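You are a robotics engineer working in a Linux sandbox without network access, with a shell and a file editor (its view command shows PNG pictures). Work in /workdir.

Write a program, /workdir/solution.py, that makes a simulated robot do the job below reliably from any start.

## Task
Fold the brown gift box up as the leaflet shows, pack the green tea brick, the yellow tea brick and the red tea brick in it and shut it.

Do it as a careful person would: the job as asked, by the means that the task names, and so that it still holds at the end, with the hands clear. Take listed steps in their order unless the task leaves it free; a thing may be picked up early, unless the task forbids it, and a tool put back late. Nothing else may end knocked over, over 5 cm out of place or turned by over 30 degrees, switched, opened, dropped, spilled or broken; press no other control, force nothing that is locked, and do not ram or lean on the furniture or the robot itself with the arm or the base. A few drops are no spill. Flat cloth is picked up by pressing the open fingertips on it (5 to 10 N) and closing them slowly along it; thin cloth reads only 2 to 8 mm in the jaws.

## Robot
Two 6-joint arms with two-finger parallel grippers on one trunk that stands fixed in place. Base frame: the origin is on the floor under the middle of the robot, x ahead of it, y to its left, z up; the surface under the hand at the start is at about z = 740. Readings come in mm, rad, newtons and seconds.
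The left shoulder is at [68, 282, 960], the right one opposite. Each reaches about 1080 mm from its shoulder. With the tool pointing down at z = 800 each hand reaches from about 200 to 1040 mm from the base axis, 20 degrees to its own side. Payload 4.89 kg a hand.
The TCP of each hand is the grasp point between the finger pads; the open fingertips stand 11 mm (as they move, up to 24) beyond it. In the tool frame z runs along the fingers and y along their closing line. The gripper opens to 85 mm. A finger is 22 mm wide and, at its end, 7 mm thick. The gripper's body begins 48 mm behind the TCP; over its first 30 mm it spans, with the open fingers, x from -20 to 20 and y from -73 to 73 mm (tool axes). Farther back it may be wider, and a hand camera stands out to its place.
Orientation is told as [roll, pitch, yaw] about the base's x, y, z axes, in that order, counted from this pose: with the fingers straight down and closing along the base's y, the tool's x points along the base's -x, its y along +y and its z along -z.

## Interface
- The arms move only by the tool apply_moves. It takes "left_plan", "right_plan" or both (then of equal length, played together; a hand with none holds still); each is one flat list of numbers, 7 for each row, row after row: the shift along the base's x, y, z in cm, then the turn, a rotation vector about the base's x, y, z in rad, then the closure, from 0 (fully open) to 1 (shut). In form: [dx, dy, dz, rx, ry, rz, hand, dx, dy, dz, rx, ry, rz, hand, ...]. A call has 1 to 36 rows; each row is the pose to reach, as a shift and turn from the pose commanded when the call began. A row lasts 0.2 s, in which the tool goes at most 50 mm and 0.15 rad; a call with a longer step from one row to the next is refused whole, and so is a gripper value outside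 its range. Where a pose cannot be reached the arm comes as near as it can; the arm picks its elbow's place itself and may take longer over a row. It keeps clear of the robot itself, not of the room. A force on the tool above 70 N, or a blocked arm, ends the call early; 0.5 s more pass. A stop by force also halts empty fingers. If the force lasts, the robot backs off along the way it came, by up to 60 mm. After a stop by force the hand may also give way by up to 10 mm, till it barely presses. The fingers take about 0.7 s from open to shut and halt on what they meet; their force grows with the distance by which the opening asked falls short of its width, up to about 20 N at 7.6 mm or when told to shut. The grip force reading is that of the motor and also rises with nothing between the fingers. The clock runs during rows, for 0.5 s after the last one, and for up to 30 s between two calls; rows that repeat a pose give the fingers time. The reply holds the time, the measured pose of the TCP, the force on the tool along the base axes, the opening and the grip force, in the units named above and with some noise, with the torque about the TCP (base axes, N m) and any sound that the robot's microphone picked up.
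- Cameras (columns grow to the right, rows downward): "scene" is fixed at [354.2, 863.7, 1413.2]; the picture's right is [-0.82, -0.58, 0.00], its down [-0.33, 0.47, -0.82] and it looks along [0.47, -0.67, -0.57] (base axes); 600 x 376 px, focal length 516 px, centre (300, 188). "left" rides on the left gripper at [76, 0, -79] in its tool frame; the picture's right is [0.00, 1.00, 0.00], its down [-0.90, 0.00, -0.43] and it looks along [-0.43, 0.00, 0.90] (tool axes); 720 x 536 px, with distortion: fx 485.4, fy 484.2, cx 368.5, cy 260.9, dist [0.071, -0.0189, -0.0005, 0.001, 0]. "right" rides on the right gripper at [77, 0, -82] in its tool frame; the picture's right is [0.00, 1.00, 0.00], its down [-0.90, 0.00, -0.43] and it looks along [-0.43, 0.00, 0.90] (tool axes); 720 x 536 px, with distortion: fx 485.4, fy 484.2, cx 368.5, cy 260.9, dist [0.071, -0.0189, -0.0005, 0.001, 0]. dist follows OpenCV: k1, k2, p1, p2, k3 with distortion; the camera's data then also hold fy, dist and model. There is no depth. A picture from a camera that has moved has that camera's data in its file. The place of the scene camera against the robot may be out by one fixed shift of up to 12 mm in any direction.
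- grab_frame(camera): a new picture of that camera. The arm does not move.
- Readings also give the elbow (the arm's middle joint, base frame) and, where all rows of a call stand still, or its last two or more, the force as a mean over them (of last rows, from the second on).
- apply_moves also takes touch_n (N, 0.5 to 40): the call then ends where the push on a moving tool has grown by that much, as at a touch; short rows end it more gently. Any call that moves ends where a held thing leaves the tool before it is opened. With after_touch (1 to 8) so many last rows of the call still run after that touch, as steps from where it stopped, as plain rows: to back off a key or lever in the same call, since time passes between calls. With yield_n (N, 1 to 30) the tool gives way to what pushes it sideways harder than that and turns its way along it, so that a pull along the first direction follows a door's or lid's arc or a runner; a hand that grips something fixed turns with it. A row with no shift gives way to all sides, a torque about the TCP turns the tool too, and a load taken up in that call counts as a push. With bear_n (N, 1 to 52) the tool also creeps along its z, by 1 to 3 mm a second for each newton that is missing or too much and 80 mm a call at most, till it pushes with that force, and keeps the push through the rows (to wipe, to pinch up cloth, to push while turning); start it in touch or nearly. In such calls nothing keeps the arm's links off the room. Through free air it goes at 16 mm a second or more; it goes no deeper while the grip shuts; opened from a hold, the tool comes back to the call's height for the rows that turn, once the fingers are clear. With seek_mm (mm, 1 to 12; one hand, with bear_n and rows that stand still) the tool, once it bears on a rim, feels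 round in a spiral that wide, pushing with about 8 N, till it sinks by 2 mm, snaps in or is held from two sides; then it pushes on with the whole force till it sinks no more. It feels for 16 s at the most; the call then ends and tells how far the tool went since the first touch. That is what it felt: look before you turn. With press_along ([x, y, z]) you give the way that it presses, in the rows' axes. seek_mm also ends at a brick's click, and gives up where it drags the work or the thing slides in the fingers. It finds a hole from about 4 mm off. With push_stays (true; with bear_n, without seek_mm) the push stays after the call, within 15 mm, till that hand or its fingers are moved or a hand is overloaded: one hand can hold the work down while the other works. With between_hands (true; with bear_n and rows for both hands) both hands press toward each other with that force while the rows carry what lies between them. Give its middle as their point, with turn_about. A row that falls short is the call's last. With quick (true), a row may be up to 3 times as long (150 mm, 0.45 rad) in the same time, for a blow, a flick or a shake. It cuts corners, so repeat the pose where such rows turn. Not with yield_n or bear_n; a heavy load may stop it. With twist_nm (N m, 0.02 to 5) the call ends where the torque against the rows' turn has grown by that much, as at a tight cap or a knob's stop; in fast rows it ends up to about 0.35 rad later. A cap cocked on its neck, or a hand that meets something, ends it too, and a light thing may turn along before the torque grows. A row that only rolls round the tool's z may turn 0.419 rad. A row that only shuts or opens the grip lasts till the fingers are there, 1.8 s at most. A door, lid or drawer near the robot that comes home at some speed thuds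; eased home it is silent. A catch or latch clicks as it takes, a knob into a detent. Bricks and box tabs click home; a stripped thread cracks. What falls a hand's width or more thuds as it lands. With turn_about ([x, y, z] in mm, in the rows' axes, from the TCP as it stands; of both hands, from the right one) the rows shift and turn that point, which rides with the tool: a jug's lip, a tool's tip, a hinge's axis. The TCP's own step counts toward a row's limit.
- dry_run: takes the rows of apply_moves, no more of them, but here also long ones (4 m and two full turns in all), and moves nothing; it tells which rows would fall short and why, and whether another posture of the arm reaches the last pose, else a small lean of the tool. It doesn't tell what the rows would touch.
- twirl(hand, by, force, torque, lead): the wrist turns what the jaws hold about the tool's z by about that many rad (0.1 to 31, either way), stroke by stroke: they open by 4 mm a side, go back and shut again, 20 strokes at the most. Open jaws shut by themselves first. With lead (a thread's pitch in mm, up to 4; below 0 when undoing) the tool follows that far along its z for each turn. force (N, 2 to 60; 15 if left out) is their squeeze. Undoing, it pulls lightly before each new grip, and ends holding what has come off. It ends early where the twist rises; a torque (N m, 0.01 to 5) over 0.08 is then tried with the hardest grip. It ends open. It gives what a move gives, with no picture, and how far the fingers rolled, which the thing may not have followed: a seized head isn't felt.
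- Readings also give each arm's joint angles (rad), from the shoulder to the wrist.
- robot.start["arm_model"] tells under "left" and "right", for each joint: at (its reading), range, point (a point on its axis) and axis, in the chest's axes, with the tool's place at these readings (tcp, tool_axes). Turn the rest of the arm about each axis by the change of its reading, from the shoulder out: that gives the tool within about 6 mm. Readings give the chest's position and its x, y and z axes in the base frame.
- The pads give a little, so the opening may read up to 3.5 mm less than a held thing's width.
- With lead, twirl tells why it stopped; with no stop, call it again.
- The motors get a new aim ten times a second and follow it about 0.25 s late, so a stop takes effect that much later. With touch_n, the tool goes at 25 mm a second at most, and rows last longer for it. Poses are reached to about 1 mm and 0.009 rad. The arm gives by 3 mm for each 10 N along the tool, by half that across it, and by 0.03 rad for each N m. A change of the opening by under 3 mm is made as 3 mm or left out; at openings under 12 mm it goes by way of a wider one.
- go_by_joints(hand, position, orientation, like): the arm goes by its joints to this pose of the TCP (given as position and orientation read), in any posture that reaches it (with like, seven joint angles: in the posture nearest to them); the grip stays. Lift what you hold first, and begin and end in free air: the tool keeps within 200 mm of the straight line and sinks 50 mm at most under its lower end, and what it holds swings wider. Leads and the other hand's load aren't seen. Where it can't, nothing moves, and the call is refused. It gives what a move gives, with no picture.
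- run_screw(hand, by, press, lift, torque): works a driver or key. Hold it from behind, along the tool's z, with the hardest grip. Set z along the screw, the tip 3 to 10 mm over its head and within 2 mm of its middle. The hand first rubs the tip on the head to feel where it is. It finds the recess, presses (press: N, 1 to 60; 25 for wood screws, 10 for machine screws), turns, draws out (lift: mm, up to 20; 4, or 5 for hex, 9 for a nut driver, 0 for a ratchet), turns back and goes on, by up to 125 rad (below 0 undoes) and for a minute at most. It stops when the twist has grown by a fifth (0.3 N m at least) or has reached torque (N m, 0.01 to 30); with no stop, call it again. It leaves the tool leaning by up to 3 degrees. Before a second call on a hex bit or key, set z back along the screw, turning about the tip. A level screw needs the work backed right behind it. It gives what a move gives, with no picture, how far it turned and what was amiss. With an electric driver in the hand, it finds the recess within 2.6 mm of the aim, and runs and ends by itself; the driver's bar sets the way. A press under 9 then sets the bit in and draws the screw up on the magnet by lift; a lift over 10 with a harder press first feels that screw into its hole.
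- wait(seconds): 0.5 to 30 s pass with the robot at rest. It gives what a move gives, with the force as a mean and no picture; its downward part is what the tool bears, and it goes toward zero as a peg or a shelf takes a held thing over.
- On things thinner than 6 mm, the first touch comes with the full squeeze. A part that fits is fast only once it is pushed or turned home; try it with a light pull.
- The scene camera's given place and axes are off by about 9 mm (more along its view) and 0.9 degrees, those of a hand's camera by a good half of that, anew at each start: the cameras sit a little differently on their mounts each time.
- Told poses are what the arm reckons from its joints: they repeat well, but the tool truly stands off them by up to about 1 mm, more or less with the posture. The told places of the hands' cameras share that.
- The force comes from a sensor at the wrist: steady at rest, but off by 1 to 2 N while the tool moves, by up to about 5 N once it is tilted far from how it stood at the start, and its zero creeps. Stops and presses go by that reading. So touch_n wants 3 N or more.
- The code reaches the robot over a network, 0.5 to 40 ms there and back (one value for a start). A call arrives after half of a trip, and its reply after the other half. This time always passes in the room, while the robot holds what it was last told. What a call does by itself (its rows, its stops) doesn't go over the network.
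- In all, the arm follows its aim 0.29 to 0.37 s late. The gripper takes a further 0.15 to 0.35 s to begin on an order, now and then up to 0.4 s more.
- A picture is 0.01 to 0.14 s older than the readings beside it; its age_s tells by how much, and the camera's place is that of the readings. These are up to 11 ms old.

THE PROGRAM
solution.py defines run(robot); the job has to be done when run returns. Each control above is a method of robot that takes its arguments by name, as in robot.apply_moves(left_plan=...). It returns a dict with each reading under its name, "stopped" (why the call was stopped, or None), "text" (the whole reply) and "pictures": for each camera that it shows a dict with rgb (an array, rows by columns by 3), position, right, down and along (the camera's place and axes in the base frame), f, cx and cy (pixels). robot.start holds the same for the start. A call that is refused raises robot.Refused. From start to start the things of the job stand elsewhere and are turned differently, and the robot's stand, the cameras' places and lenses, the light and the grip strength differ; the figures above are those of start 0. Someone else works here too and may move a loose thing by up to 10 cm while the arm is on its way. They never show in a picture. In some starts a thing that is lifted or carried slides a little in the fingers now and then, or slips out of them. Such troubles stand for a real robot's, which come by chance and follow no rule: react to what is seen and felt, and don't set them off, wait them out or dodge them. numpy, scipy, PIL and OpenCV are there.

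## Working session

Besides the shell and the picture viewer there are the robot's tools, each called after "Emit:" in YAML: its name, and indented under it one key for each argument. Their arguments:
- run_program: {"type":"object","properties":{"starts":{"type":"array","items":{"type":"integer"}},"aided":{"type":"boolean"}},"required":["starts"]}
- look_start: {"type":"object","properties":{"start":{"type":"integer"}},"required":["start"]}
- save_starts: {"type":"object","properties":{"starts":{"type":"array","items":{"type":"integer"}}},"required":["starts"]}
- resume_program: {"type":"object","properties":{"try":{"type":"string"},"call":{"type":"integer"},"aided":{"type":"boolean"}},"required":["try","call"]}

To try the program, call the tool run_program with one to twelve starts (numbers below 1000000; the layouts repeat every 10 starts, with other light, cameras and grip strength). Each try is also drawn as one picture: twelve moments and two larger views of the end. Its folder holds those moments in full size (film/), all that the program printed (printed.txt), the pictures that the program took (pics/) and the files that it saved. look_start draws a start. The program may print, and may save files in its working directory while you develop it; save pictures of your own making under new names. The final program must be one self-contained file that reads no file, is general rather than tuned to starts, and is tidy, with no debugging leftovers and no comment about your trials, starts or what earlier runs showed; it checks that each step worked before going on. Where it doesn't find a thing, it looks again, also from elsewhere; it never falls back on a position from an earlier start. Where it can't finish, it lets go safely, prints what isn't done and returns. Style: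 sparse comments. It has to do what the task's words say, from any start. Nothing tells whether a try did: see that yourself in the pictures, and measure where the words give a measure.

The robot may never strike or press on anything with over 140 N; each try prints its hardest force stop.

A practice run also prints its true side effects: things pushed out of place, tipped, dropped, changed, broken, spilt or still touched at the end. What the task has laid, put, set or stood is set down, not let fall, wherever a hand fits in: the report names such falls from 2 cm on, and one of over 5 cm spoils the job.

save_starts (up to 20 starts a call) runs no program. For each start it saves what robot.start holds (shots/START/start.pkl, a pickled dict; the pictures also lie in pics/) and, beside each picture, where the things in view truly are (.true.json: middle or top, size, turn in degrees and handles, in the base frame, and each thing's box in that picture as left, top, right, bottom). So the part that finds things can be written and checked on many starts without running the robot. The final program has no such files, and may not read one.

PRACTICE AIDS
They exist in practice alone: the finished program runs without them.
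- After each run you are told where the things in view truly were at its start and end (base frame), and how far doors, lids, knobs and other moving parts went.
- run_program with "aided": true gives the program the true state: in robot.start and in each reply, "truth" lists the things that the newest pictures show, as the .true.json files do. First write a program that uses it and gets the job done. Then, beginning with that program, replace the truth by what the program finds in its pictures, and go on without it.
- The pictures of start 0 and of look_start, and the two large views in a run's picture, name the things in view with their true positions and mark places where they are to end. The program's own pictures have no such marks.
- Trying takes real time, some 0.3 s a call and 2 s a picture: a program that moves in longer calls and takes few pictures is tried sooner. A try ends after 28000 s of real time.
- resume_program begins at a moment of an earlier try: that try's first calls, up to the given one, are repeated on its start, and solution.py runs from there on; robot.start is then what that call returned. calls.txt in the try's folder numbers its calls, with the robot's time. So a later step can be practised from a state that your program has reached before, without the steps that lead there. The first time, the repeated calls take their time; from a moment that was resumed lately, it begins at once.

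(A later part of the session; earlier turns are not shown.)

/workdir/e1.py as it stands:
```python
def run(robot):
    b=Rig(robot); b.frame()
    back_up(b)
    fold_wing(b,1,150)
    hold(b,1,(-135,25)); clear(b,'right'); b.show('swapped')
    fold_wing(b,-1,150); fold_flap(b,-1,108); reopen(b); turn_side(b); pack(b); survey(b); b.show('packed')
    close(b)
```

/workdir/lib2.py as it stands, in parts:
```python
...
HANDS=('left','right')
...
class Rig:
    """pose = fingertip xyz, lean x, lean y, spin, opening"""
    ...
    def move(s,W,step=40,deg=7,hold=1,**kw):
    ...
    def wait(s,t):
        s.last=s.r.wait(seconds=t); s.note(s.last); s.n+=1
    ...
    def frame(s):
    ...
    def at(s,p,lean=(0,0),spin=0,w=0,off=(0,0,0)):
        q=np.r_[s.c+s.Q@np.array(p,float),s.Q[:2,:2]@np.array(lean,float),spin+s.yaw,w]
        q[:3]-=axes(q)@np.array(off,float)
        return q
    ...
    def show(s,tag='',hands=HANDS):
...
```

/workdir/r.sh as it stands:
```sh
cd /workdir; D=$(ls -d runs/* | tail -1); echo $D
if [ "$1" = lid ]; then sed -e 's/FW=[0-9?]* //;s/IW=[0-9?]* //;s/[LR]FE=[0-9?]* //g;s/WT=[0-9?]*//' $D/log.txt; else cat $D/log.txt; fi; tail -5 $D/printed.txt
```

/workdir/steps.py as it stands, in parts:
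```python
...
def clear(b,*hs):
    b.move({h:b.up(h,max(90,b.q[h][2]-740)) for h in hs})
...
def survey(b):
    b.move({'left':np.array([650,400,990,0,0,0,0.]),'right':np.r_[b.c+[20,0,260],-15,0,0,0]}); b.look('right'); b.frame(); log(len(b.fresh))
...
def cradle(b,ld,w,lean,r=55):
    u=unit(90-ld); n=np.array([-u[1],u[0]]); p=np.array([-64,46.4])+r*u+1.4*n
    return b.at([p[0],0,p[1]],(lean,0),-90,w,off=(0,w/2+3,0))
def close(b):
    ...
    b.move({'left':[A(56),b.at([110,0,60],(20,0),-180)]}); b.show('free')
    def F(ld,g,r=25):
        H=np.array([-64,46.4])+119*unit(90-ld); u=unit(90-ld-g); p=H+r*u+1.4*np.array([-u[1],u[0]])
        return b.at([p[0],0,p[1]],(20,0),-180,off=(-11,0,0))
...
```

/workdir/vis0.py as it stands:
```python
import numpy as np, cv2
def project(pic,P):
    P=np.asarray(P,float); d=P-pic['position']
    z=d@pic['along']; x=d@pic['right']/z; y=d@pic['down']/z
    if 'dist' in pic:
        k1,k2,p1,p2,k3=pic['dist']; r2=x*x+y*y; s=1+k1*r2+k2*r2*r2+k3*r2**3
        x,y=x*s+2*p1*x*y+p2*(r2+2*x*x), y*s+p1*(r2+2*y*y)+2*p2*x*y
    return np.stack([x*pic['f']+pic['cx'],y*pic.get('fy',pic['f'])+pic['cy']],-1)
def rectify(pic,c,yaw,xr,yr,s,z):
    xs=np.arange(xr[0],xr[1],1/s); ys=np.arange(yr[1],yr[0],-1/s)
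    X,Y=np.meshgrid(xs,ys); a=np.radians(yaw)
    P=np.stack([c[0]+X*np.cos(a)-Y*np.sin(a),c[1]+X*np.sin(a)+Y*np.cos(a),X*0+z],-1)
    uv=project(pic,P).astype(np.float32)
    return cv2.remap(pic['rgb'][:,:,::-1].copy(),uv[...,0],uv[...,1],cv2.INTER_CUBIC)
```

View /workdir/my/leafz.png

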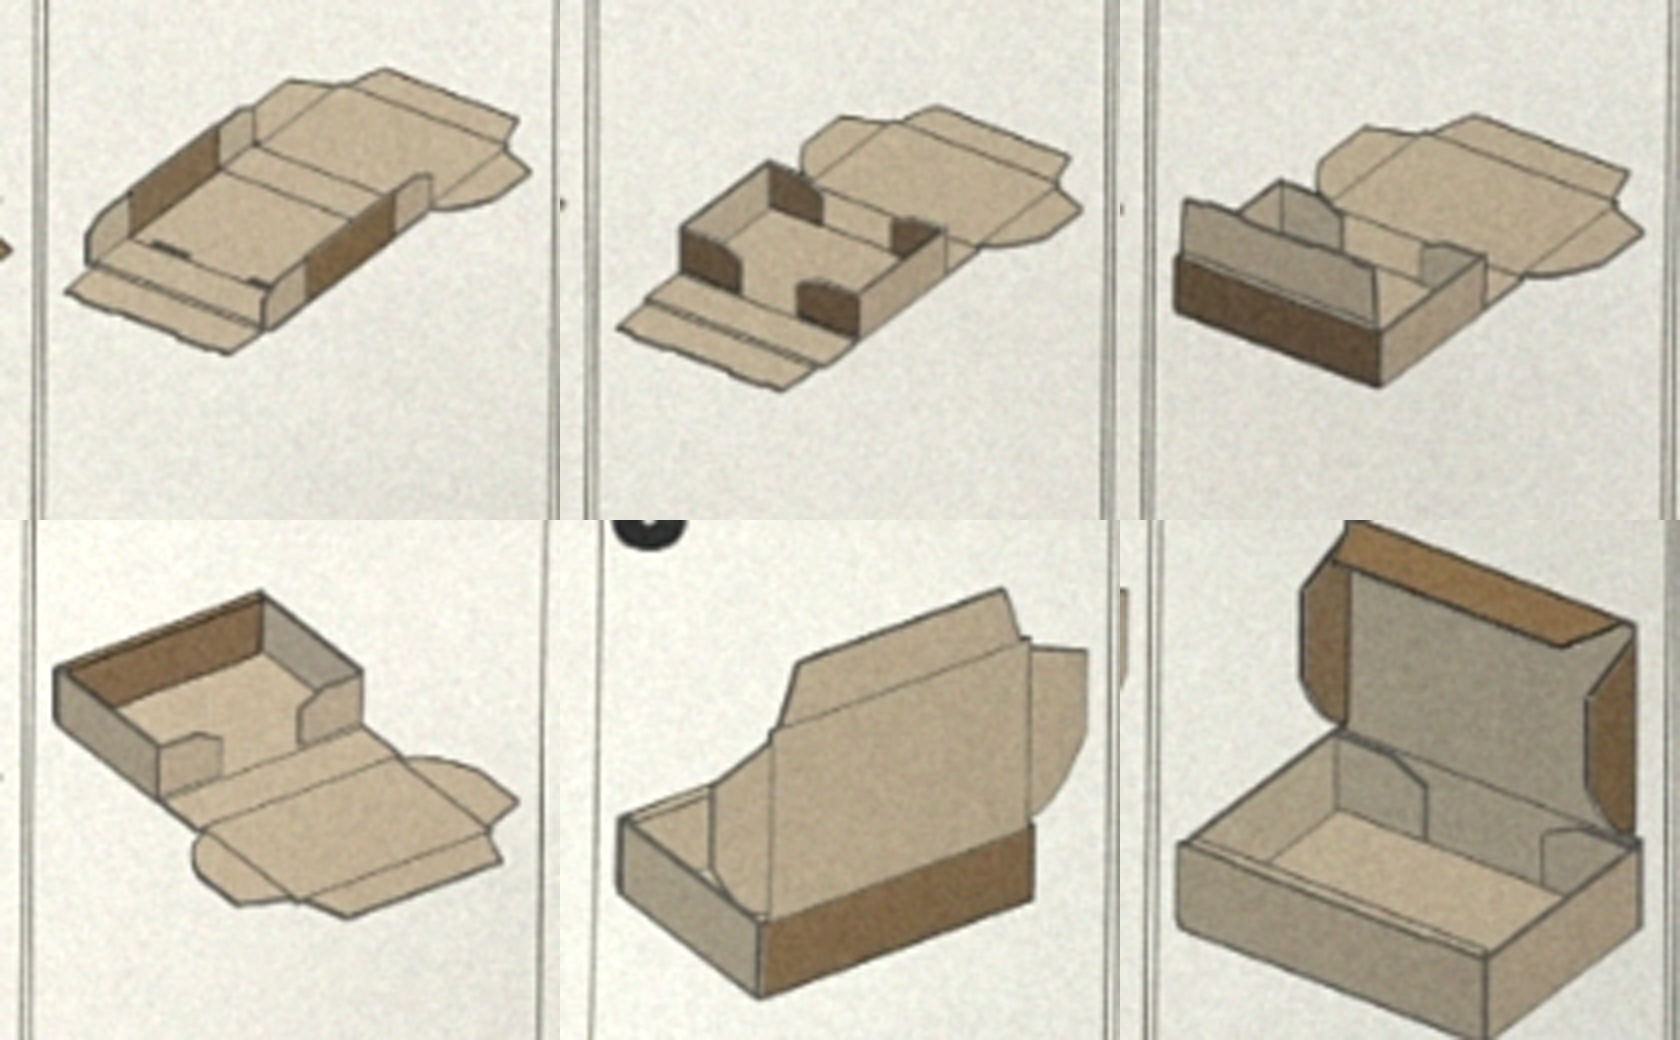

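View /workdir/my/leaf.png

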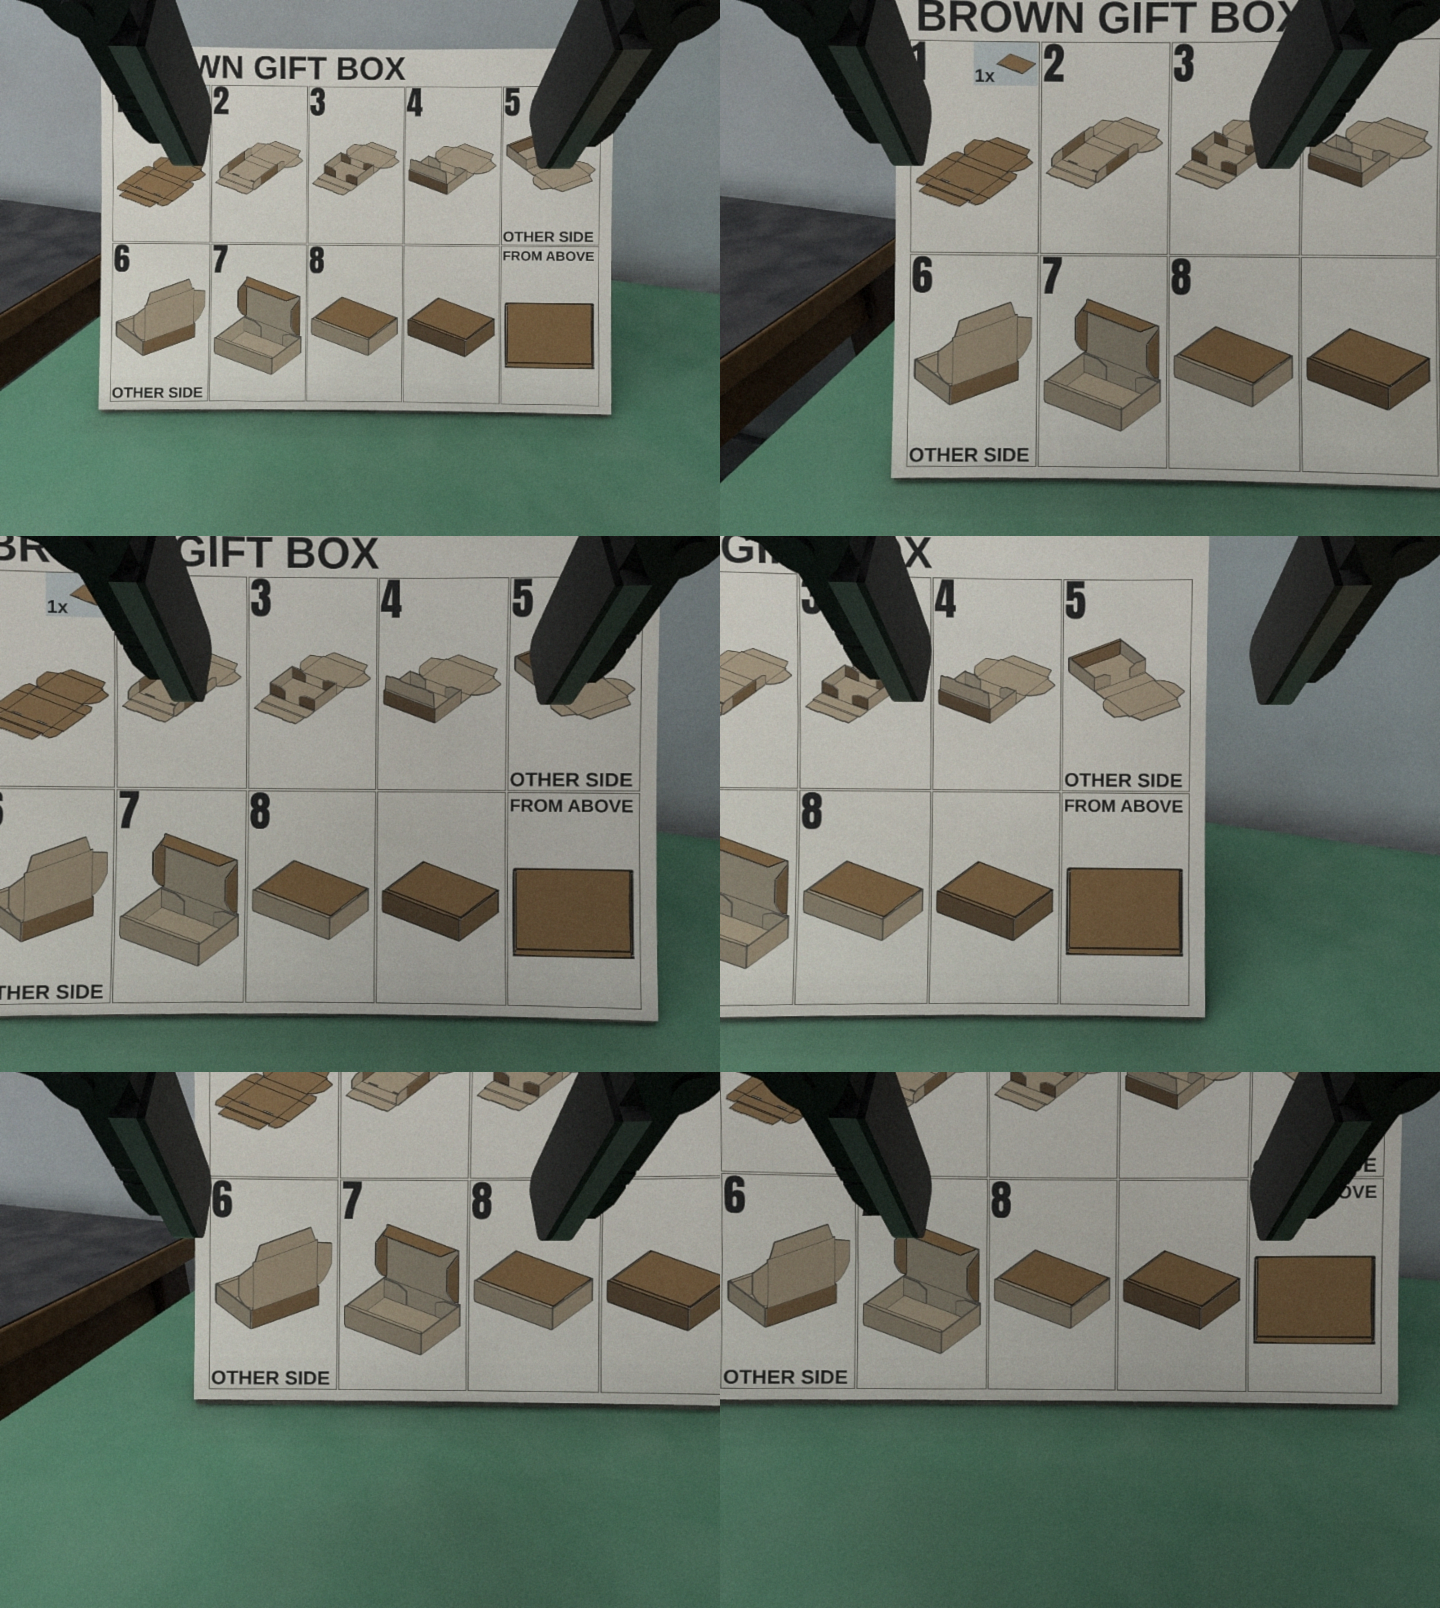

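```bash
cd /workdir; python3 - <<'E'
s=open('steps.py').read()
i=s.index("    def F(ld,g,r=25):")
s=s[:i]+'''    def F(x,z): return b.at([x,0,z],(12,0),-180,off=(-11,0,0))
    b.move({'left':[b.at([110,0,100],(20,0),-180),F(85,78)],h:cradle(b,69,63,-34)},step=10); b.show('lid 69')
    for x,z in ((70,76),(58,72),(47,69)):
        b.move({'left':F(x,z)},step=3); b.show(f'flap {x}')
    for ld,x,z in ((74,48,62),(78,50,57),(82,52,55)):
        b.move({'left':F(x,z),h:cradle(b,ld,63,-34+(ld-68)*.5)},step=3); b.show(f'lid {ld}')
    T=lambda z:b.at([40,0,z],(20,0),-180)
    b.move({'left':[F(75,56),b.at([90,0,100],(20,0),-180),T(100)]},step=10); b.show('tucked')
    for z in (65,56,50,44):
        b.move({'left':T(z)},step=3); b.show(f'press {z}')
        if z==56: b.move({h:b.at([-110,0,110],(-34,0),-90,63)})
    b.wait(30); b.show('held'); b.move({'left':T(60)},step=3); b.show('released'); clear(b,*HANDS); b.wait(30); b.show('later'); b.wait(30); b.show('later')
'''
open('steps.py','w').write(s)
open('e1.py','w').write('''def run(robot):
    b=Rig(robot); survey(b)
    close(b)
''')
E
cat lib2.py steps.py e1.py > solution.py
```

```text
(no output)
```

Emit:
resume_program:
  try: "029_start5"
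  call: 168
  aided: true

```text
start 5: the program crashed; ended at 591 s after 0 calls; force stops 0; side effects: none; picture: runs/030_start5/film.png
truly, at the start (base frame, mm): brown gift box middle [783.0, 4.0, 741.0], turned -89.0 degrees; tea brick middle [670.0, -258.0, 749.0], turned 114.0 degrees; brown gift box inside top [785.0, 4.0, 743.0], turned -89.0 degrees; tea brick middle [838.0, -243.0, 749.0], turned 85.0 degrees; tea brick middle [839.0, 238.0, 749.0], turned -21.0 degrees; brown gift box left front ear middle [692.0, 111.0, 741.0], turned to -0.0 degrees (shut 90.0, open 0.0); brown gift box left side middle [781.0, 113.0, 741.0], turned to 0.0 degrees (shut 90.0, open 0.0); brown gift box right front ear middle [696.0, -107.0, 741.0], turned to -0.0 degrees (shut 90.0, open 0.0); brown gift box right side middle [785.0, -105.0, 741.0], turned to 0.0 degrees (shut 90.0, open 0.0); brown gift box inner wall middle [645.0, 1.0, 741.0], turned to 0.0 degrees (shut 90.0, open 0.0); brown gift box wall top middle [670.0, 2.0, 741.0], turned to -0.0 degrees (shut 90.0, open 0.0); brown gift box front wall middle [696.0, 2.0, 741.0], turned to -0.0 degrees (shut 90.0, open 0.0); brown gift box left back ear middle [867.0, 114.0, 741.0], turned to 0.0 degrees (shut 90.0, open 0.0); brown gift box right back ear middle [871.0, -103.0, 741.0], turned to 0.0 degrees (shut 90.0, open 0.0)
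truly, at the end (base frame, mm): brown gift box middle [720.0, 0.0, 741.0], turned -180.0 degrees; tea brick middle [742.0, 27.0, 752.0], turned -179.0 degrees; brown gift box inside top [720.0, -2.0, 743.0], turned -180.0 degrees; tea brick middle [788.0, -253.0, 749.0], turned 85.0 degrees; tea brick middle [674.0, -1.0, 752.0], turned 1.0 degrees; brown gift box lid flap middle [721.0, -173.0, 876.0], turned to 59.6 degrees (shut 90.0, open 0.0); brown gift box left lid wing middle [803.0, -126.0, 830.0], turned to 86.7 degrees (shut 90.0, open 0.0); brown gift box wall top middle [719.0, 61.0, 787.0], turned to 85.5 degrees (shut 90.0, open 0.0); brown gift box lid middle [720.0, -137.0, 816.0], turned to 0.6 degrees (shut 90.0, open 0.0); brown gift box right lid wing middle [637.0, -127.0, 830.0], turned to 86.2 degrees (shut 90.0, open 0.0); brown gift box inner wall middle [719.0, 57.0, 765.0], turned to 93.5 degrees (shut 90.0, open 0.0); brown gift box front wall middle [719.0, 64.0, 764.0], turned to 89.4 degrees (shut 90.0, open 0.0); brown gift box left side middle [806.0, 0.0, 764.0], turned to 89.3 degrees (shut 90.0, open 0.0); brown gift box left back ear middle [781.0, -62.0, 764.0], turned to 87.8 degrees (shut 90.0, open 0.0); brown gift box right back ear middle [659.0, -62.0, 764.0], turned to 88.0 degrees (shut 90.0, open 0.0); brown gift box back wall middle [720.0, -80.0, 758.0], turned to 45.5 degrees (shut 90.0, open 0.0)
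truly, parts that move: brown gift box left front ear turns from 90 (shut) to 0 (open) degrees: -0 at the start, -0 to 89.6 on the way, 89.6 at the end; brown gift box left side turns from 90 (shut) to 0 (open) degrees: 0 at the start, 0 to 89.3 on the way, 89.3 at the end; brown gift box right front ear turns from 90 (shut) to 0 (open) degrees: -0 at the start, -0 to 89.6 on the way, 89.6 at the end; brown gift box right side turns from 90 (shut) to 0 (open) degrees: 0 at the start, 0 to 89.4 on the way, 89.3 at the end; brown gift box inner wall turns from 90 (shut) to 0 (open) degrees: 0 at the start, 0 to 94.5 on the way, 93.5 at the end; brown gift box wall top turns from 90 (shut) to 0 (open) degrees: -0 at the start, -0 to 86.2 on the way, 85.5 at the end; brown gift box front wall turns from 90 (shut) to 0 (open) degrees: -0 at the start, -0 to 89.9 on the way, 89.4 at the end; brown gift box left back ear turns from 90 (shut) to 0 (open) degrees: 0 at the start, 0 to 89.7 on the way, 87.8 at the end
Traceback (most recent call last):
  File "solution.py", line 258, in run
    b=Rig(robot); survey(b)
                  ~~~~~~^^^
  File "solution.py", line 144, in survey
    b.move({'left':np.array([650,400,990,0,0,0,0.]),'right':np.r_[b.c+[20,0,260],-15,0,0,0]}); b.look('right'); b.frame(); log(len(b.fresh))
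                                                                  ^^^
AttributeError: 'Rig' object has no attribute 'c'
```

```bash
cd /workdir; sh r.sh lid | tail -22
```

```text
runs/030_start5
                  ~~~~~~^^^
  File "solution.py", line 144, in survey
    b.move({'left':np.array([650,400,990,0,0,0,0.]),'right':np.r_[b.c+[20,0,260],-15,0,0,0]}); b.look('right'); b.frame(); log(len(b.fresh))
                                                                  ^^^
AttributeError: 'Rig' object has no attribute 'c'
```

```bash
cd /workdir; cat > e1.py <<'E'
def run(robot):
    b=Rig(robot); b.frame(); survey(b)
    close(b)
E
cat lib2.py steps.py e1.py > solution.py
```

```text
(no output)
```

Emit:
resume_program:
  try: "029_start5"
  call: 168
  aided: true

```text
start 5: the program ran to its end; ended at 734 s after 28 calls; force stops 0; side effects: none; picture: runs/031_start5/film.png
truly, at the start (base frame, mm): brown gift box middle [783.0, 4.0, 741.0], turned -89.0 degrees; tea brick middle [670.0, -258.0, 749.0], turned 114.0 degrees; brown gift box inside top [785.0, 4.0, 743.0], turned -89.0 degrees; tea brick middle [838.0, -243.0, 749.0], turned 85.0 degrees; tea brick middle [839.0, 238.0, 749.0], turned -21.0 degrees; brown gift box left front ear middle [692.0, 111.0, 741.0], turned to -0.0 degrees (shut 90.0, open 0.0); brown gift box left side middle [781.0, 113.0, 741.0], turned to 0.0 degrees (shut 90.0, open 0.0); brown gift box right front ear middle [696.0, -107.0, 741.0], turned to -0.0 degrees (shut 90.0, open 0.0); brown gift box right side middle [785.0, -105.0, 741.0], turned to 0.0 degrees (shut 90.0, open 0.0); brown gift box inner wall middle [645.0, 1.0, 741.0], turned to 0.0 degrees (shut 90.0, open 0.0);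 brown gift box wall top middle [670.0, 2.0, 741.0], turned to -0.0 degrees (shut 90.0, open 0.0); brown gift box front wall middle [696.0, 2.0, 741.0], turned to -0.0 degrees (shut 90.0, open 0.0); brown gift box left back ear middle [867.0, 114.0, 741.0], turned to 0.0 degrees (shut 90.0, open 0.0); brown gift box right back ear middle [871.0, -103.0, 741.0], turned to 0.0 degrees (shut 90.0, open 0.0)
truly, at the end (base frame, mm): brown gift box middle [720.0, 4.0, 741.0], turned -180.0 degrees; tea brick middle [788.0, -253.0, 749.0], turned 85.0 degrees; brown gift box wall top middle [719.0, 65.0, 787.0], turned to 85.5 degrees (shut 90.0, open 0.0); brown gift box lid middle [720.0, -3.0, 783.0], turned to 95.8 degrees (shut 90.0, open 0.0); brown gift box inner wall middle [719.0, 62.0, 765.0], turned to 93.5 degrees (shut 90.0, open 0.0); brown gift box front wall middle [719.0, 69.0, 764.0], turned to 89.4 degrees (shut 90.0, open 0.0); brown gift box lid flap middle [720.0, 57.0, 762.0], turned to 83.8 degrees (shut 90.0, open 0.0); brown gift box right front ear middle [661.0, 65.0, 764.0], turned to 89.6 degrees (shut 90.0, open 0.0); brown gift box back wall middle [720.0, -61.0, 764.0], turned to 87.4 degrees (shut 90.0, open 0.0); brown gift box left lid wing middle [803.0, 0.0, 766.0], turned to 87.6 degrees (shut 90.0, open 0.0); brown gift box right lid wing middle [637.0, -2.0, 766.0], turned to 87.6 degrees (shut 90.0, open 0.0); brown gift box left side middle [807.0, 5.0, 764.0], turned to 89.8 degrees (shut 90.0, open 0.0); brown gift box right side middle [633.0, 4.0, 764.0], turned to 89.8 degrees (shut 90.0, open 0.0); brown gift box right back ear middle [659.0, -57.0, 764.0], turned to 89.4 degrees (shut 90.0, open 0.0)
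truly, parts that move: brown gift box left front ear turns from 90 (shut) to 0 (open) degrees: -0 at the start, -0 to -0 on the way, -0 at the end; brown gift box left side turns from 90 (shut) to 0 (open) degrees: 0 at the start, 0 to 89.8 on the way, 89.8 at the end; brown gift box right front ear turns from 90 (shut) to 0 (open) degrees: -0 at the start, -0 to 89.6 on the way, 89.6 at the end; brown gift box right side turns from 90 (shut) to 0 (open) degrees: 0 at the start, 0 to 89.8 on the way, 89.8 at the end; brown gift box inner wall turns from 90 (shut) to 0 (open) degrees: 0 at the start, 0 to 93.5 on the way, 93.5 at the end; brown gift box wall top turns from 90 (shut) to 0 (open) degrees: -0 at the start, -0 to 85.5 on the way, 85.5 at the end; brown gift box front wall turns from 90 (shut) to 0 (open) degrees: -0 at the start, -0 to 89.4 on the way, 89.4 at the end; brown gift box left back ear turns from 90 (shut) to 0 (open) degrees: 0 at the start, 0 to 90.1 on the way, 89.4 at the end
```

```bash
cd /workdir; sh r.sh lid | tail -22
```

```text
[5] up l:[61 -1 48] F[ 0.2  3.9 15.8] r:[-64   0  97] F[-1.4  0.3 -0.9]  box [0 0 2] -90  BW=90 LBE=90 LLW=87 LS=89 LID=4 LF=60 RBE=90 RLW=86 RS=89? 
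[6] lid 40 l:[61 -1 48] F[ 0.2  2.9 15.6] r:[-36   0  87] F[-2.9 -1.   1.6]  box [0 0 2] -90  BW=91 LBE=90 LLW=87 LS=89 LID=36 LF=60 RBE=90 RLW=86 RS=89? 
[7] lid 58 l:[61 -1 48] F[ 0.2  2.7 15.3] r:[-26   0  77] F[-4.2  1.3  4.6]  box [0 0 1] -90  BW=91 LBE=90 LLW=87 LS=89? LID=53 LF=59 RBE=90 RLW=87 RS=89 
[8] open l:[61 -1 48] F[ 0.5  2.4 15.1] r:[-54   0  62] F[-0.9  1.9  6.2] w76.4  box [0 0 1] -90  BW=88 LBE=89 LLW=87 LS=89? LID=57 LF=54 RBE=89 RLW=87 RS=89 
[9] cradle l:[62 -1 48] F[-0.5  1.9 14.5] r:[-45   0  56] F[-2.  -1.2  4. ] w64.0  box [0 0 1] -90  BW=85 LBE=89 LLW=87 LS=89? LID=61 LF=49 RBE=89 RLW=87 RS=89 
[10] free l:[110   0  60] F[-1.  -0.3  0. ] r:[-45   1  55] F[-0.9  0.9  0.8] w63.7  box [0 0 1] -90  BW=88 LBE=89 LLW=87 LS=89? LID=59 LF=48 RBE=89 RLW=87 RS=89 
[11] lid 69 l:[95 -1 76] F[-0.1  0.2  0.6] r:[-43   0  50] F[-0.9  0.6  1.3] w63.7  box [2 0 1] -90  BW=90 LBE=90 LLW=87 LS=89? LID=66 LF=48 RBE=90 RLW=87 RS=89 
[12] flap 70 l:[81  0 73] F[ 3.3 -0.8  0.2] r:[-43   0  52] F[-3.7  2.   6.5] w64.0  box [2 0 1] -90  BW=90 LBE=90 LLW=87 LS=89? LID=62 LF=69 RBE=90 RLW=87 RS=89 
[13] flap 58 l:[70  0 69] F[3.9 0.3 0.2] r:[-43  -1  54] F[-4.3  2.1  9.1] w64.8  box [2 0 1] -90  BW=89 LBE=90 LLW=87 LS=89? LID=62 LF=89 RBE=90 RLW=87 RS=89 
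[14] flap 47 l:[58  0 66] F[ 3.2 -1.   0. ] r:[-43  -1  51] F[-3.2  0.8  4.6] w64.0  box [1 0 1] -90  BW=88 LBE=89 LLW=87 LS=89? LID=66 LF=108 RBE=89 RLW=87 RS=89 
[15] lid 74 l:[59  0 59] F[2.7 0.5 0.5] r:[-42   0  49] F[-3.   0.3  4.8] w64.0  box [1 0 1] -90  BW=88 LBE=89 LLW=87 LS=89? LID=71 LF=110 RBE=89 RLW=87 RS=89 
[16] lid 78 l:[61  0 54] F[2.4 0.2 0.6] r:[-41  -1  46] F[-2.6 -0.7  5.5] w64.0  box [1 0 1] -90  BW=88 LBE=89 LLW=87 LS=89? LID=75 LF=108 RBE=89 RLW=87 RS=89 
[17] lid 82 l:[63 -1 52] F[ 2.6  0.2 -0.4] r:[-41   0  44] F[-2.5  0.4  5.5] w64.5  box [1 0 1] -90  BW=86 LBE=89 LLW=87 LS=89? LID=81 LF=98 RBE=89 RLW=87 RS=89 
[18] tucked l:[ 40   0 100] F[-0.1 -0.1  0.2] r:[-41   0  41] F[-1.4  0.5  1.6] w63.7  box [4 0 1] -90  BW=86 LBE=89 LLW=87 LS=89? LID=83 LF=92 RBE=89 RLW=87 RS=89 
[19] press 65 l:[39  0 65] F[-1.3 -0.1  2.4] r:[-41   0  40] F[-0.3  0.6 -0.1] w63.2  box [4 0 1] -90  BW=86 LBE=89 LLW=87 LS=89? LID=86 LF=91 RBE=89 RLW=87 RS=89 
[20] press 56 l:[40 -1 56] F[-0.6 -0.7  1.8] r:[-41   0  40] F[0.  0.6 0. ] w63.2  box [4 0 1] -90  BW=87 LBE=89 LLW=88 LS=89? LID=91 LF=88 RBE=89 RLW=88 RS=89 
[22] press 50 l:[40 -1 50] F[-0.2 -0.6  1.6] r:[-110    0  111] F[-0.2  0.4 -0.6] w63.2  box [4 0 1] -90  BW=87 LBE=89 LLW=88 LS=89 LID=93 LF=86 RBE=89? RLW=88 RS=89 
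[23] press 44 l:[40 -1 45] F[0.  0.5 3.5] r:[-110    0  111] F[-0.1  0.3 -0.6] w63.2  box [4 0 1] -90  BW=88 LBE=90 LLW=88 LS=90 LID=96 LF=84 RBE=89? RLW=88 RS=90 
[24] held l:[39 -1 45] F[-0.5  0.4  3.5] r:[-110    0  111] F[-0.3  0.2 -0.9] w63.2  box [4 0 1] -90  BW=87 LBE=89 LLW=88 LS=90 LID=96 LF=84 RBE=89? RLW=88 RS=90 
[25] released l:[40 -1 60] F[-0.5 -0.5 -0.2] r:[-110    0  111] F[-0.1  0.  -0.7] w63.2  box [4 0 1] -90  BW=87 LBE=89 LLW=88 LS=90 LID=96 LF=84 RBE=89? RLW=88 RS=90 
[27] later l:[40 -1 90] F[-0.9  0.  -0.2] r:[-110    0  111] F[-0.3  0.2 -0.8] w63.2  box [4 0 1] -90  BW=87 LBE=89? LLW=88 LS=90 LID=96 LF=84 RBE=89 RLW=88 RS=90 
[28] later l:[40 -1 90] F[-0.8 -0.1 -0.2] r:[-110    0  111] F[-0.2  0.1 -0.8] w63.2  box [4 0 1] -90  BW=87 LBE=89? LLW=88 LS=90 LID=96 LF=84 RBE=89 RLW=88 RS=90 
```

```bash
cd /workdir; ls shots/0 shots/0/pics; cat shots/0/pics/*left.json; python3 - <<'E'
import json,glob,numpy as np,pickle
for s in range(20):
    T={}
    for f in glob.glob(f'shots/{s}/pics/*.true.json'):
        d=json.load(open(f)); d=d if isinstance(d,list) else d.get('things',d)
        for t in d:
            T[(t['name'],tuple(t['centre']) if t['name']=='tea brick' else 0)]=t
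    o=f'{s} '
    for k,t in T.items():
        if k[0] in('brown gift box','tea brick') or not k[0].startswith('brown'): o+=f"{k[0][:5]}{[int(x) for x in t['centre']]}{t['yaw']:.0f} "
    st=pickle.load(open(f'shots/{s}/start.pkl','rb'))
    print(o,np.round(st['left_position']).astype(int),np.round(st['right_position']).astype(int),np.round(st['left_orientation'],2),np.round(st['right_orientation'],2))
print([ (k,t.get('size')) for k,t in T.items()])
print(st.keys(), st['pictures']['left'].keys())
E
```

```text
shots/0:
pics
start.pkl

shots/0/pics:
000_left.json
000_left.png
000_left.true.json
000_right.json
000_right.png
000_right.true.json
000_scene.json
000_scene.png
000_scene.true.json
{"position": [463.4, 313.4, 1056.2], "right": [-0.001, 1.0, -0.0004], "down": [0.9026, 0.0011, 0.4305], "along": [0.4305, 0.0, -0.9026], "f": 485.4, "cx": 368.5, "cy": 260.9, "fy": 484.2, "dist": [0.071, -0.0189, -0.0005, 0.001, 0], "model": "radial", "age_s": 0.018}0 brown[776, 100, 741]-113 tea b[710, -158, 749]-48 tea b[834, -204, 749]38 tea b[638, 356, 749]41  [540 313 977] [ 666 -176 1034] [0. 0. 0.] [0. 0. 0.]
1 brown[766, -71, 741]-62 tea b[890, -291, 749]43 tea b[1066, -199, 749]-117 tea b[855, 220, 749]92  [678 262 991] [ 554 -351 1066] [0. 0. 0.] [0. 0. 0.]
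2 brown[828, 2, 741]4 tea b[796, -297, 749]-111 tea b[626, -77, 749]127 tea b[840, 342, 749]-61  [ 693  340 1037] [ 694 -253 1028] [0. 0. 0.] [0. 0. 0.]
3 brown[765, -35, 741]-103 tea b[724, -254, 749]126 tea b[1018, -207, 749]-94 tea b[838, 320, 749]35  [ 612  202 1076] [ 628 -343 1005] [ 0. -0.  0.] [0. 0. 0.]
4 brown[773, 18, 741]-108 tea b[724, -216, 749]74 tea b[841, -227, 749]-44 tea b[848, 279, 749]22  [ 528  189 1060] [ 555 -248 1019] [0. 0. 0.] [0. 0. 0.]
5 brown[783, 4, 741]-89 tea b[670, -258, 749]114 tea b[838, -243, 749]85 tea b[839, 238, 749]-21  [ 607  288 1016] [ 704 -389 1006] [0. 0. 0.] [0. 0. 0.]
6 brown[846, 55, 741]59 tea b[735, -181, 749]-124 tea b[932, -279, 749]35 tea b[912, 314, 749]12  [ 572  276 1073] [ 641 -205  979] [-0.  0.  0.] [0. 0. 0.]
7 brown[774, 102, 741]-159 tea b[736, -190, 749]12 tea b[811, -279, 749]98 tea b[908, 383, 749]78  [ 632  238 1035] [ 632 -216 1070] [ 0. -0.  0.] [0. 0. 0.]
8 brown[764, 79, 741]-50 tea b[852, -215, 749]-41 tea b[933, -74, 749]-119 tea b[755, 339, 749]171  [ 561  346 1023] [ 688 -260 1032] [0. 0. 0.] [0. 0. 0.]
9 brown[735, 63, 741]-81 tea b[749, -157, 749]-157 tea b[831, -337, 749]-20 tea b[761, 317, 749]127  [ 606  293 1015] [ 707 -332 1036] [0. 0. 0.] [0. 0. 0.]
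10 brown[776, 100, 741]-113 tea b[710, -158, 749]-48 tea b[834, -204, 749]38 tea b[638, 356, 749]41 leafl[1060, 495, 873]-74  [686 352 985] [ 532 -176 1024] [ 0.  0. -0.] [0. 0. 0.]
11 brown[766, -71, 741]-62 tea b[890, -291, 749]43 tea b[1066, -199, 749]-117 tea b[855, 220, 749]92  [ 560  218 1021] [ 673 -398 1036] [-0. -0.  0.] [0. 0. 0.]
12 brown[828, 2, 741]4 tea b[796, -297, 749]-111 tea b[626, -77, 749]127 tea b[840, 342, 749]-61  [ 635  308 1017] [ 666 -313 1016] [-0.  0. -0.] [0. 0. 0.]
13 brown[765, -35, 741]-103 tea b[724, -254, 749]126 tea b[1018, -207, 749]-94 tea b[838, 320, 749]35  [ 528  187 1069] [ 587 -281 1006] [0. 0. 0.] [ 0. -0.  0.]
14 brown[773, 18, 741]-108 tea b[724, -216, 749]74 tea b[841, -227, 749]-44 tea b[848, 279, 749]22  [ 645  213 1047] [ 632 -279 1069] [0. 0. 0.] [ 0. -0.  0.]
15 brown[783, 4, 741]-89 tea b[670, -258, 749]114 tea b[838, -243, 749]85 tea b[839, 238, 749]-21  [ 602  264 1081] [ 692 -366 1016] [0. 0. 0.] [-0.  0.  0.]
16 brown[846, 55, 741]59 tea b[735, -181, 749]-124 tea b[932, -279, 749]35 tea b[912, 314, 749]12  [633 295 974] [ 634 -331  986] [0. 0. 0.] [-0.  0.  0.]
17 brown[774, 102, 741]-159 tea b[736, -190, 749]12 tea b[811, -279, 749]98 tea b[908, 383, 749]78  [ 592  228 1082] [ 536 -162 1077] [ 0. -0.  0.] [0. 0. 0.]
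18 brown[764, 79, 741]-50 tea b[852, -215, 749]-41 tea b[933, -74, 749]-119 tea b[755, 339, 749]171  [ 534  282 1040] [ 524 -200 1057] [0. 0. 0.] [0. 0. 0.]
19 brown[735, 63, 741]-81 tea b[749, -157, 749]-157 tea b[831, -337, 749]-20 tea b[761, 317, 749]127  [ 531  178 1074] [ 609 -302 1055] [ 0.  0. -0.] [0. 0. 0.]
[(('brown gift box', 0), [173.0, 128.0, 3.0]), (('tea brick', (749.0, -157.0, 749.0)), [56.0, 40.0, 18.0]), (('brown gift box inside', 0), [146.0, 91.0]), (('tea brick', (831.0, -337.0, 749.0)), [56.0, 40.0, 18.0]), (('tea brick', (761.0, 317.0, 749.0)), [56.0, 40.0, 18.0]), (('brown gift box left front ear', 0), None), (('brown gift box inner wall', 0), None), (('brown gift box wall top', 0), None), (('brown gift box front wall', 0), None), (('brown gift box left side', 0), None), (('brown gift box right front ear', 0), None), (('brown gift box left back ear', 0), None), (('brown gift box right side', 0), None)]
dict_keys(['stopped', 'text', 't', 'left_position', 'left_orientation', 'left_force', 'left_ft_torque', 'left_grip_width', 'left_grasp_force', 'left_joint angles', 'left_elbow', 'right_position', 'right_orientation', 'right_force', 'right_ft_torque', 'right_grip_width', 'right_grasp_force', 'right_joint angles', 'right_elbow', 'chest position', 'chest axes', 'pictures', 'arm_model']) dict_keys(['position', 'right', 'down', 'along', 'f', 'cx', 'cy', 'fy', 'dist', 'model', 'age_s', 'rgb'])
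```

```bash
cd /workdir; python3 - <<'E'
import pickle,cv2,numpy as np
ims=[]
for s in range(20):
    st=pickle.load(open(f'shots/{s}/start.pkl','rb'))
    im=st['pictures']['right' if s%2 else 'left']['rgb'][::-1,::-1,::-1]
    im=cv2.resize(im,(300,224),interpolation=cv2.INTER_AREA); cv2.putText(im,str(s),(4,16),0,.6,(255,255,255),2); ims.append(im)
cv2.imwrite('my/t.png',np.vstack([np.hstack(ims[i:i+5]) for i in range(0,20,5)]))
E
```

```text
(no output)
```

View /workdir/my/t.png

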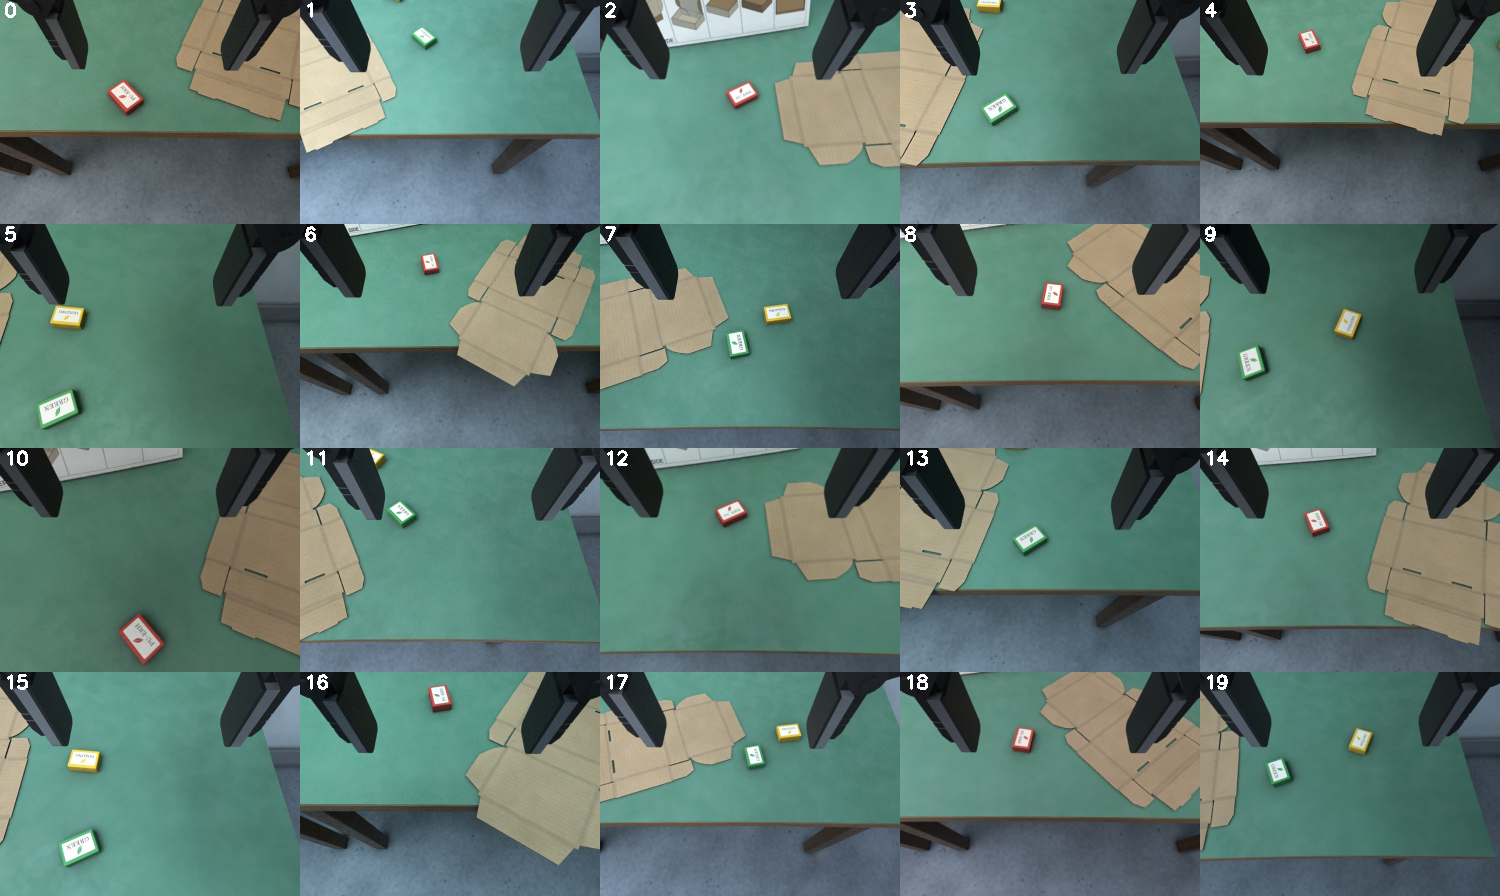

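```bash
cd /workdir; python3 - <<'E'
import pickle,cv2,numpy as np,json
from vis0 import *
tiles=[]
for s in range(20):
    st=pickle.load(open(f'shots/{s}/start.pkl','rb'))
    for h in('left','right'):
        p={k:(np.array(v) if isinstance(v,list) else v) for k,v in st['pictures'][h].items()}
        d=json.load(open(f'shots/{s}/pics/000_{h}.true.json')); d=d if isinstance(d,list) else d.get('things',d)
        for t in d:
            if t['name']=='tea brick' and len(tiles)<36:
                uv=project(p,t['centre'])
                if 30<uv[0]<690 and 30<uv[1]<380: tiles.append(rectify(p,t['centre'],t['yaw'],(-44,44),(-36,36),2,758))
tiles+=[tiles[0]*0]*(-len(tiles)%9)
cv2.imwrite('my/t.png',np.vstack([np.hstack(tiles[i:i+9]) for i in range(0,len(tiles),9)]))
st=pickle.load(open(f'shots/4/start.pkl','rb')); p=st['pictures']['left']; print(p['position']); print(p['rgb'][232:252,500].tolist())
E
```

```text
[ 450.9  187.6 1140.8]
[[63, 54, 42], [65, 54, 43], [64, 53, 43], [61, 50, 39], [60, 50, 37], [57, 46, 33], [60, 48, 35], [61, 47, 30], [85, 66, 45], [119, 101, 77], [132, 128, 105], [44, 64, 45], [111, 150, 132], [103, 151, 130], [101, 150, 129], [101, 151, 130], [103, 153, 132], [102, 153, 131], [102, 153, 130], [100, 153, 130]]
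```

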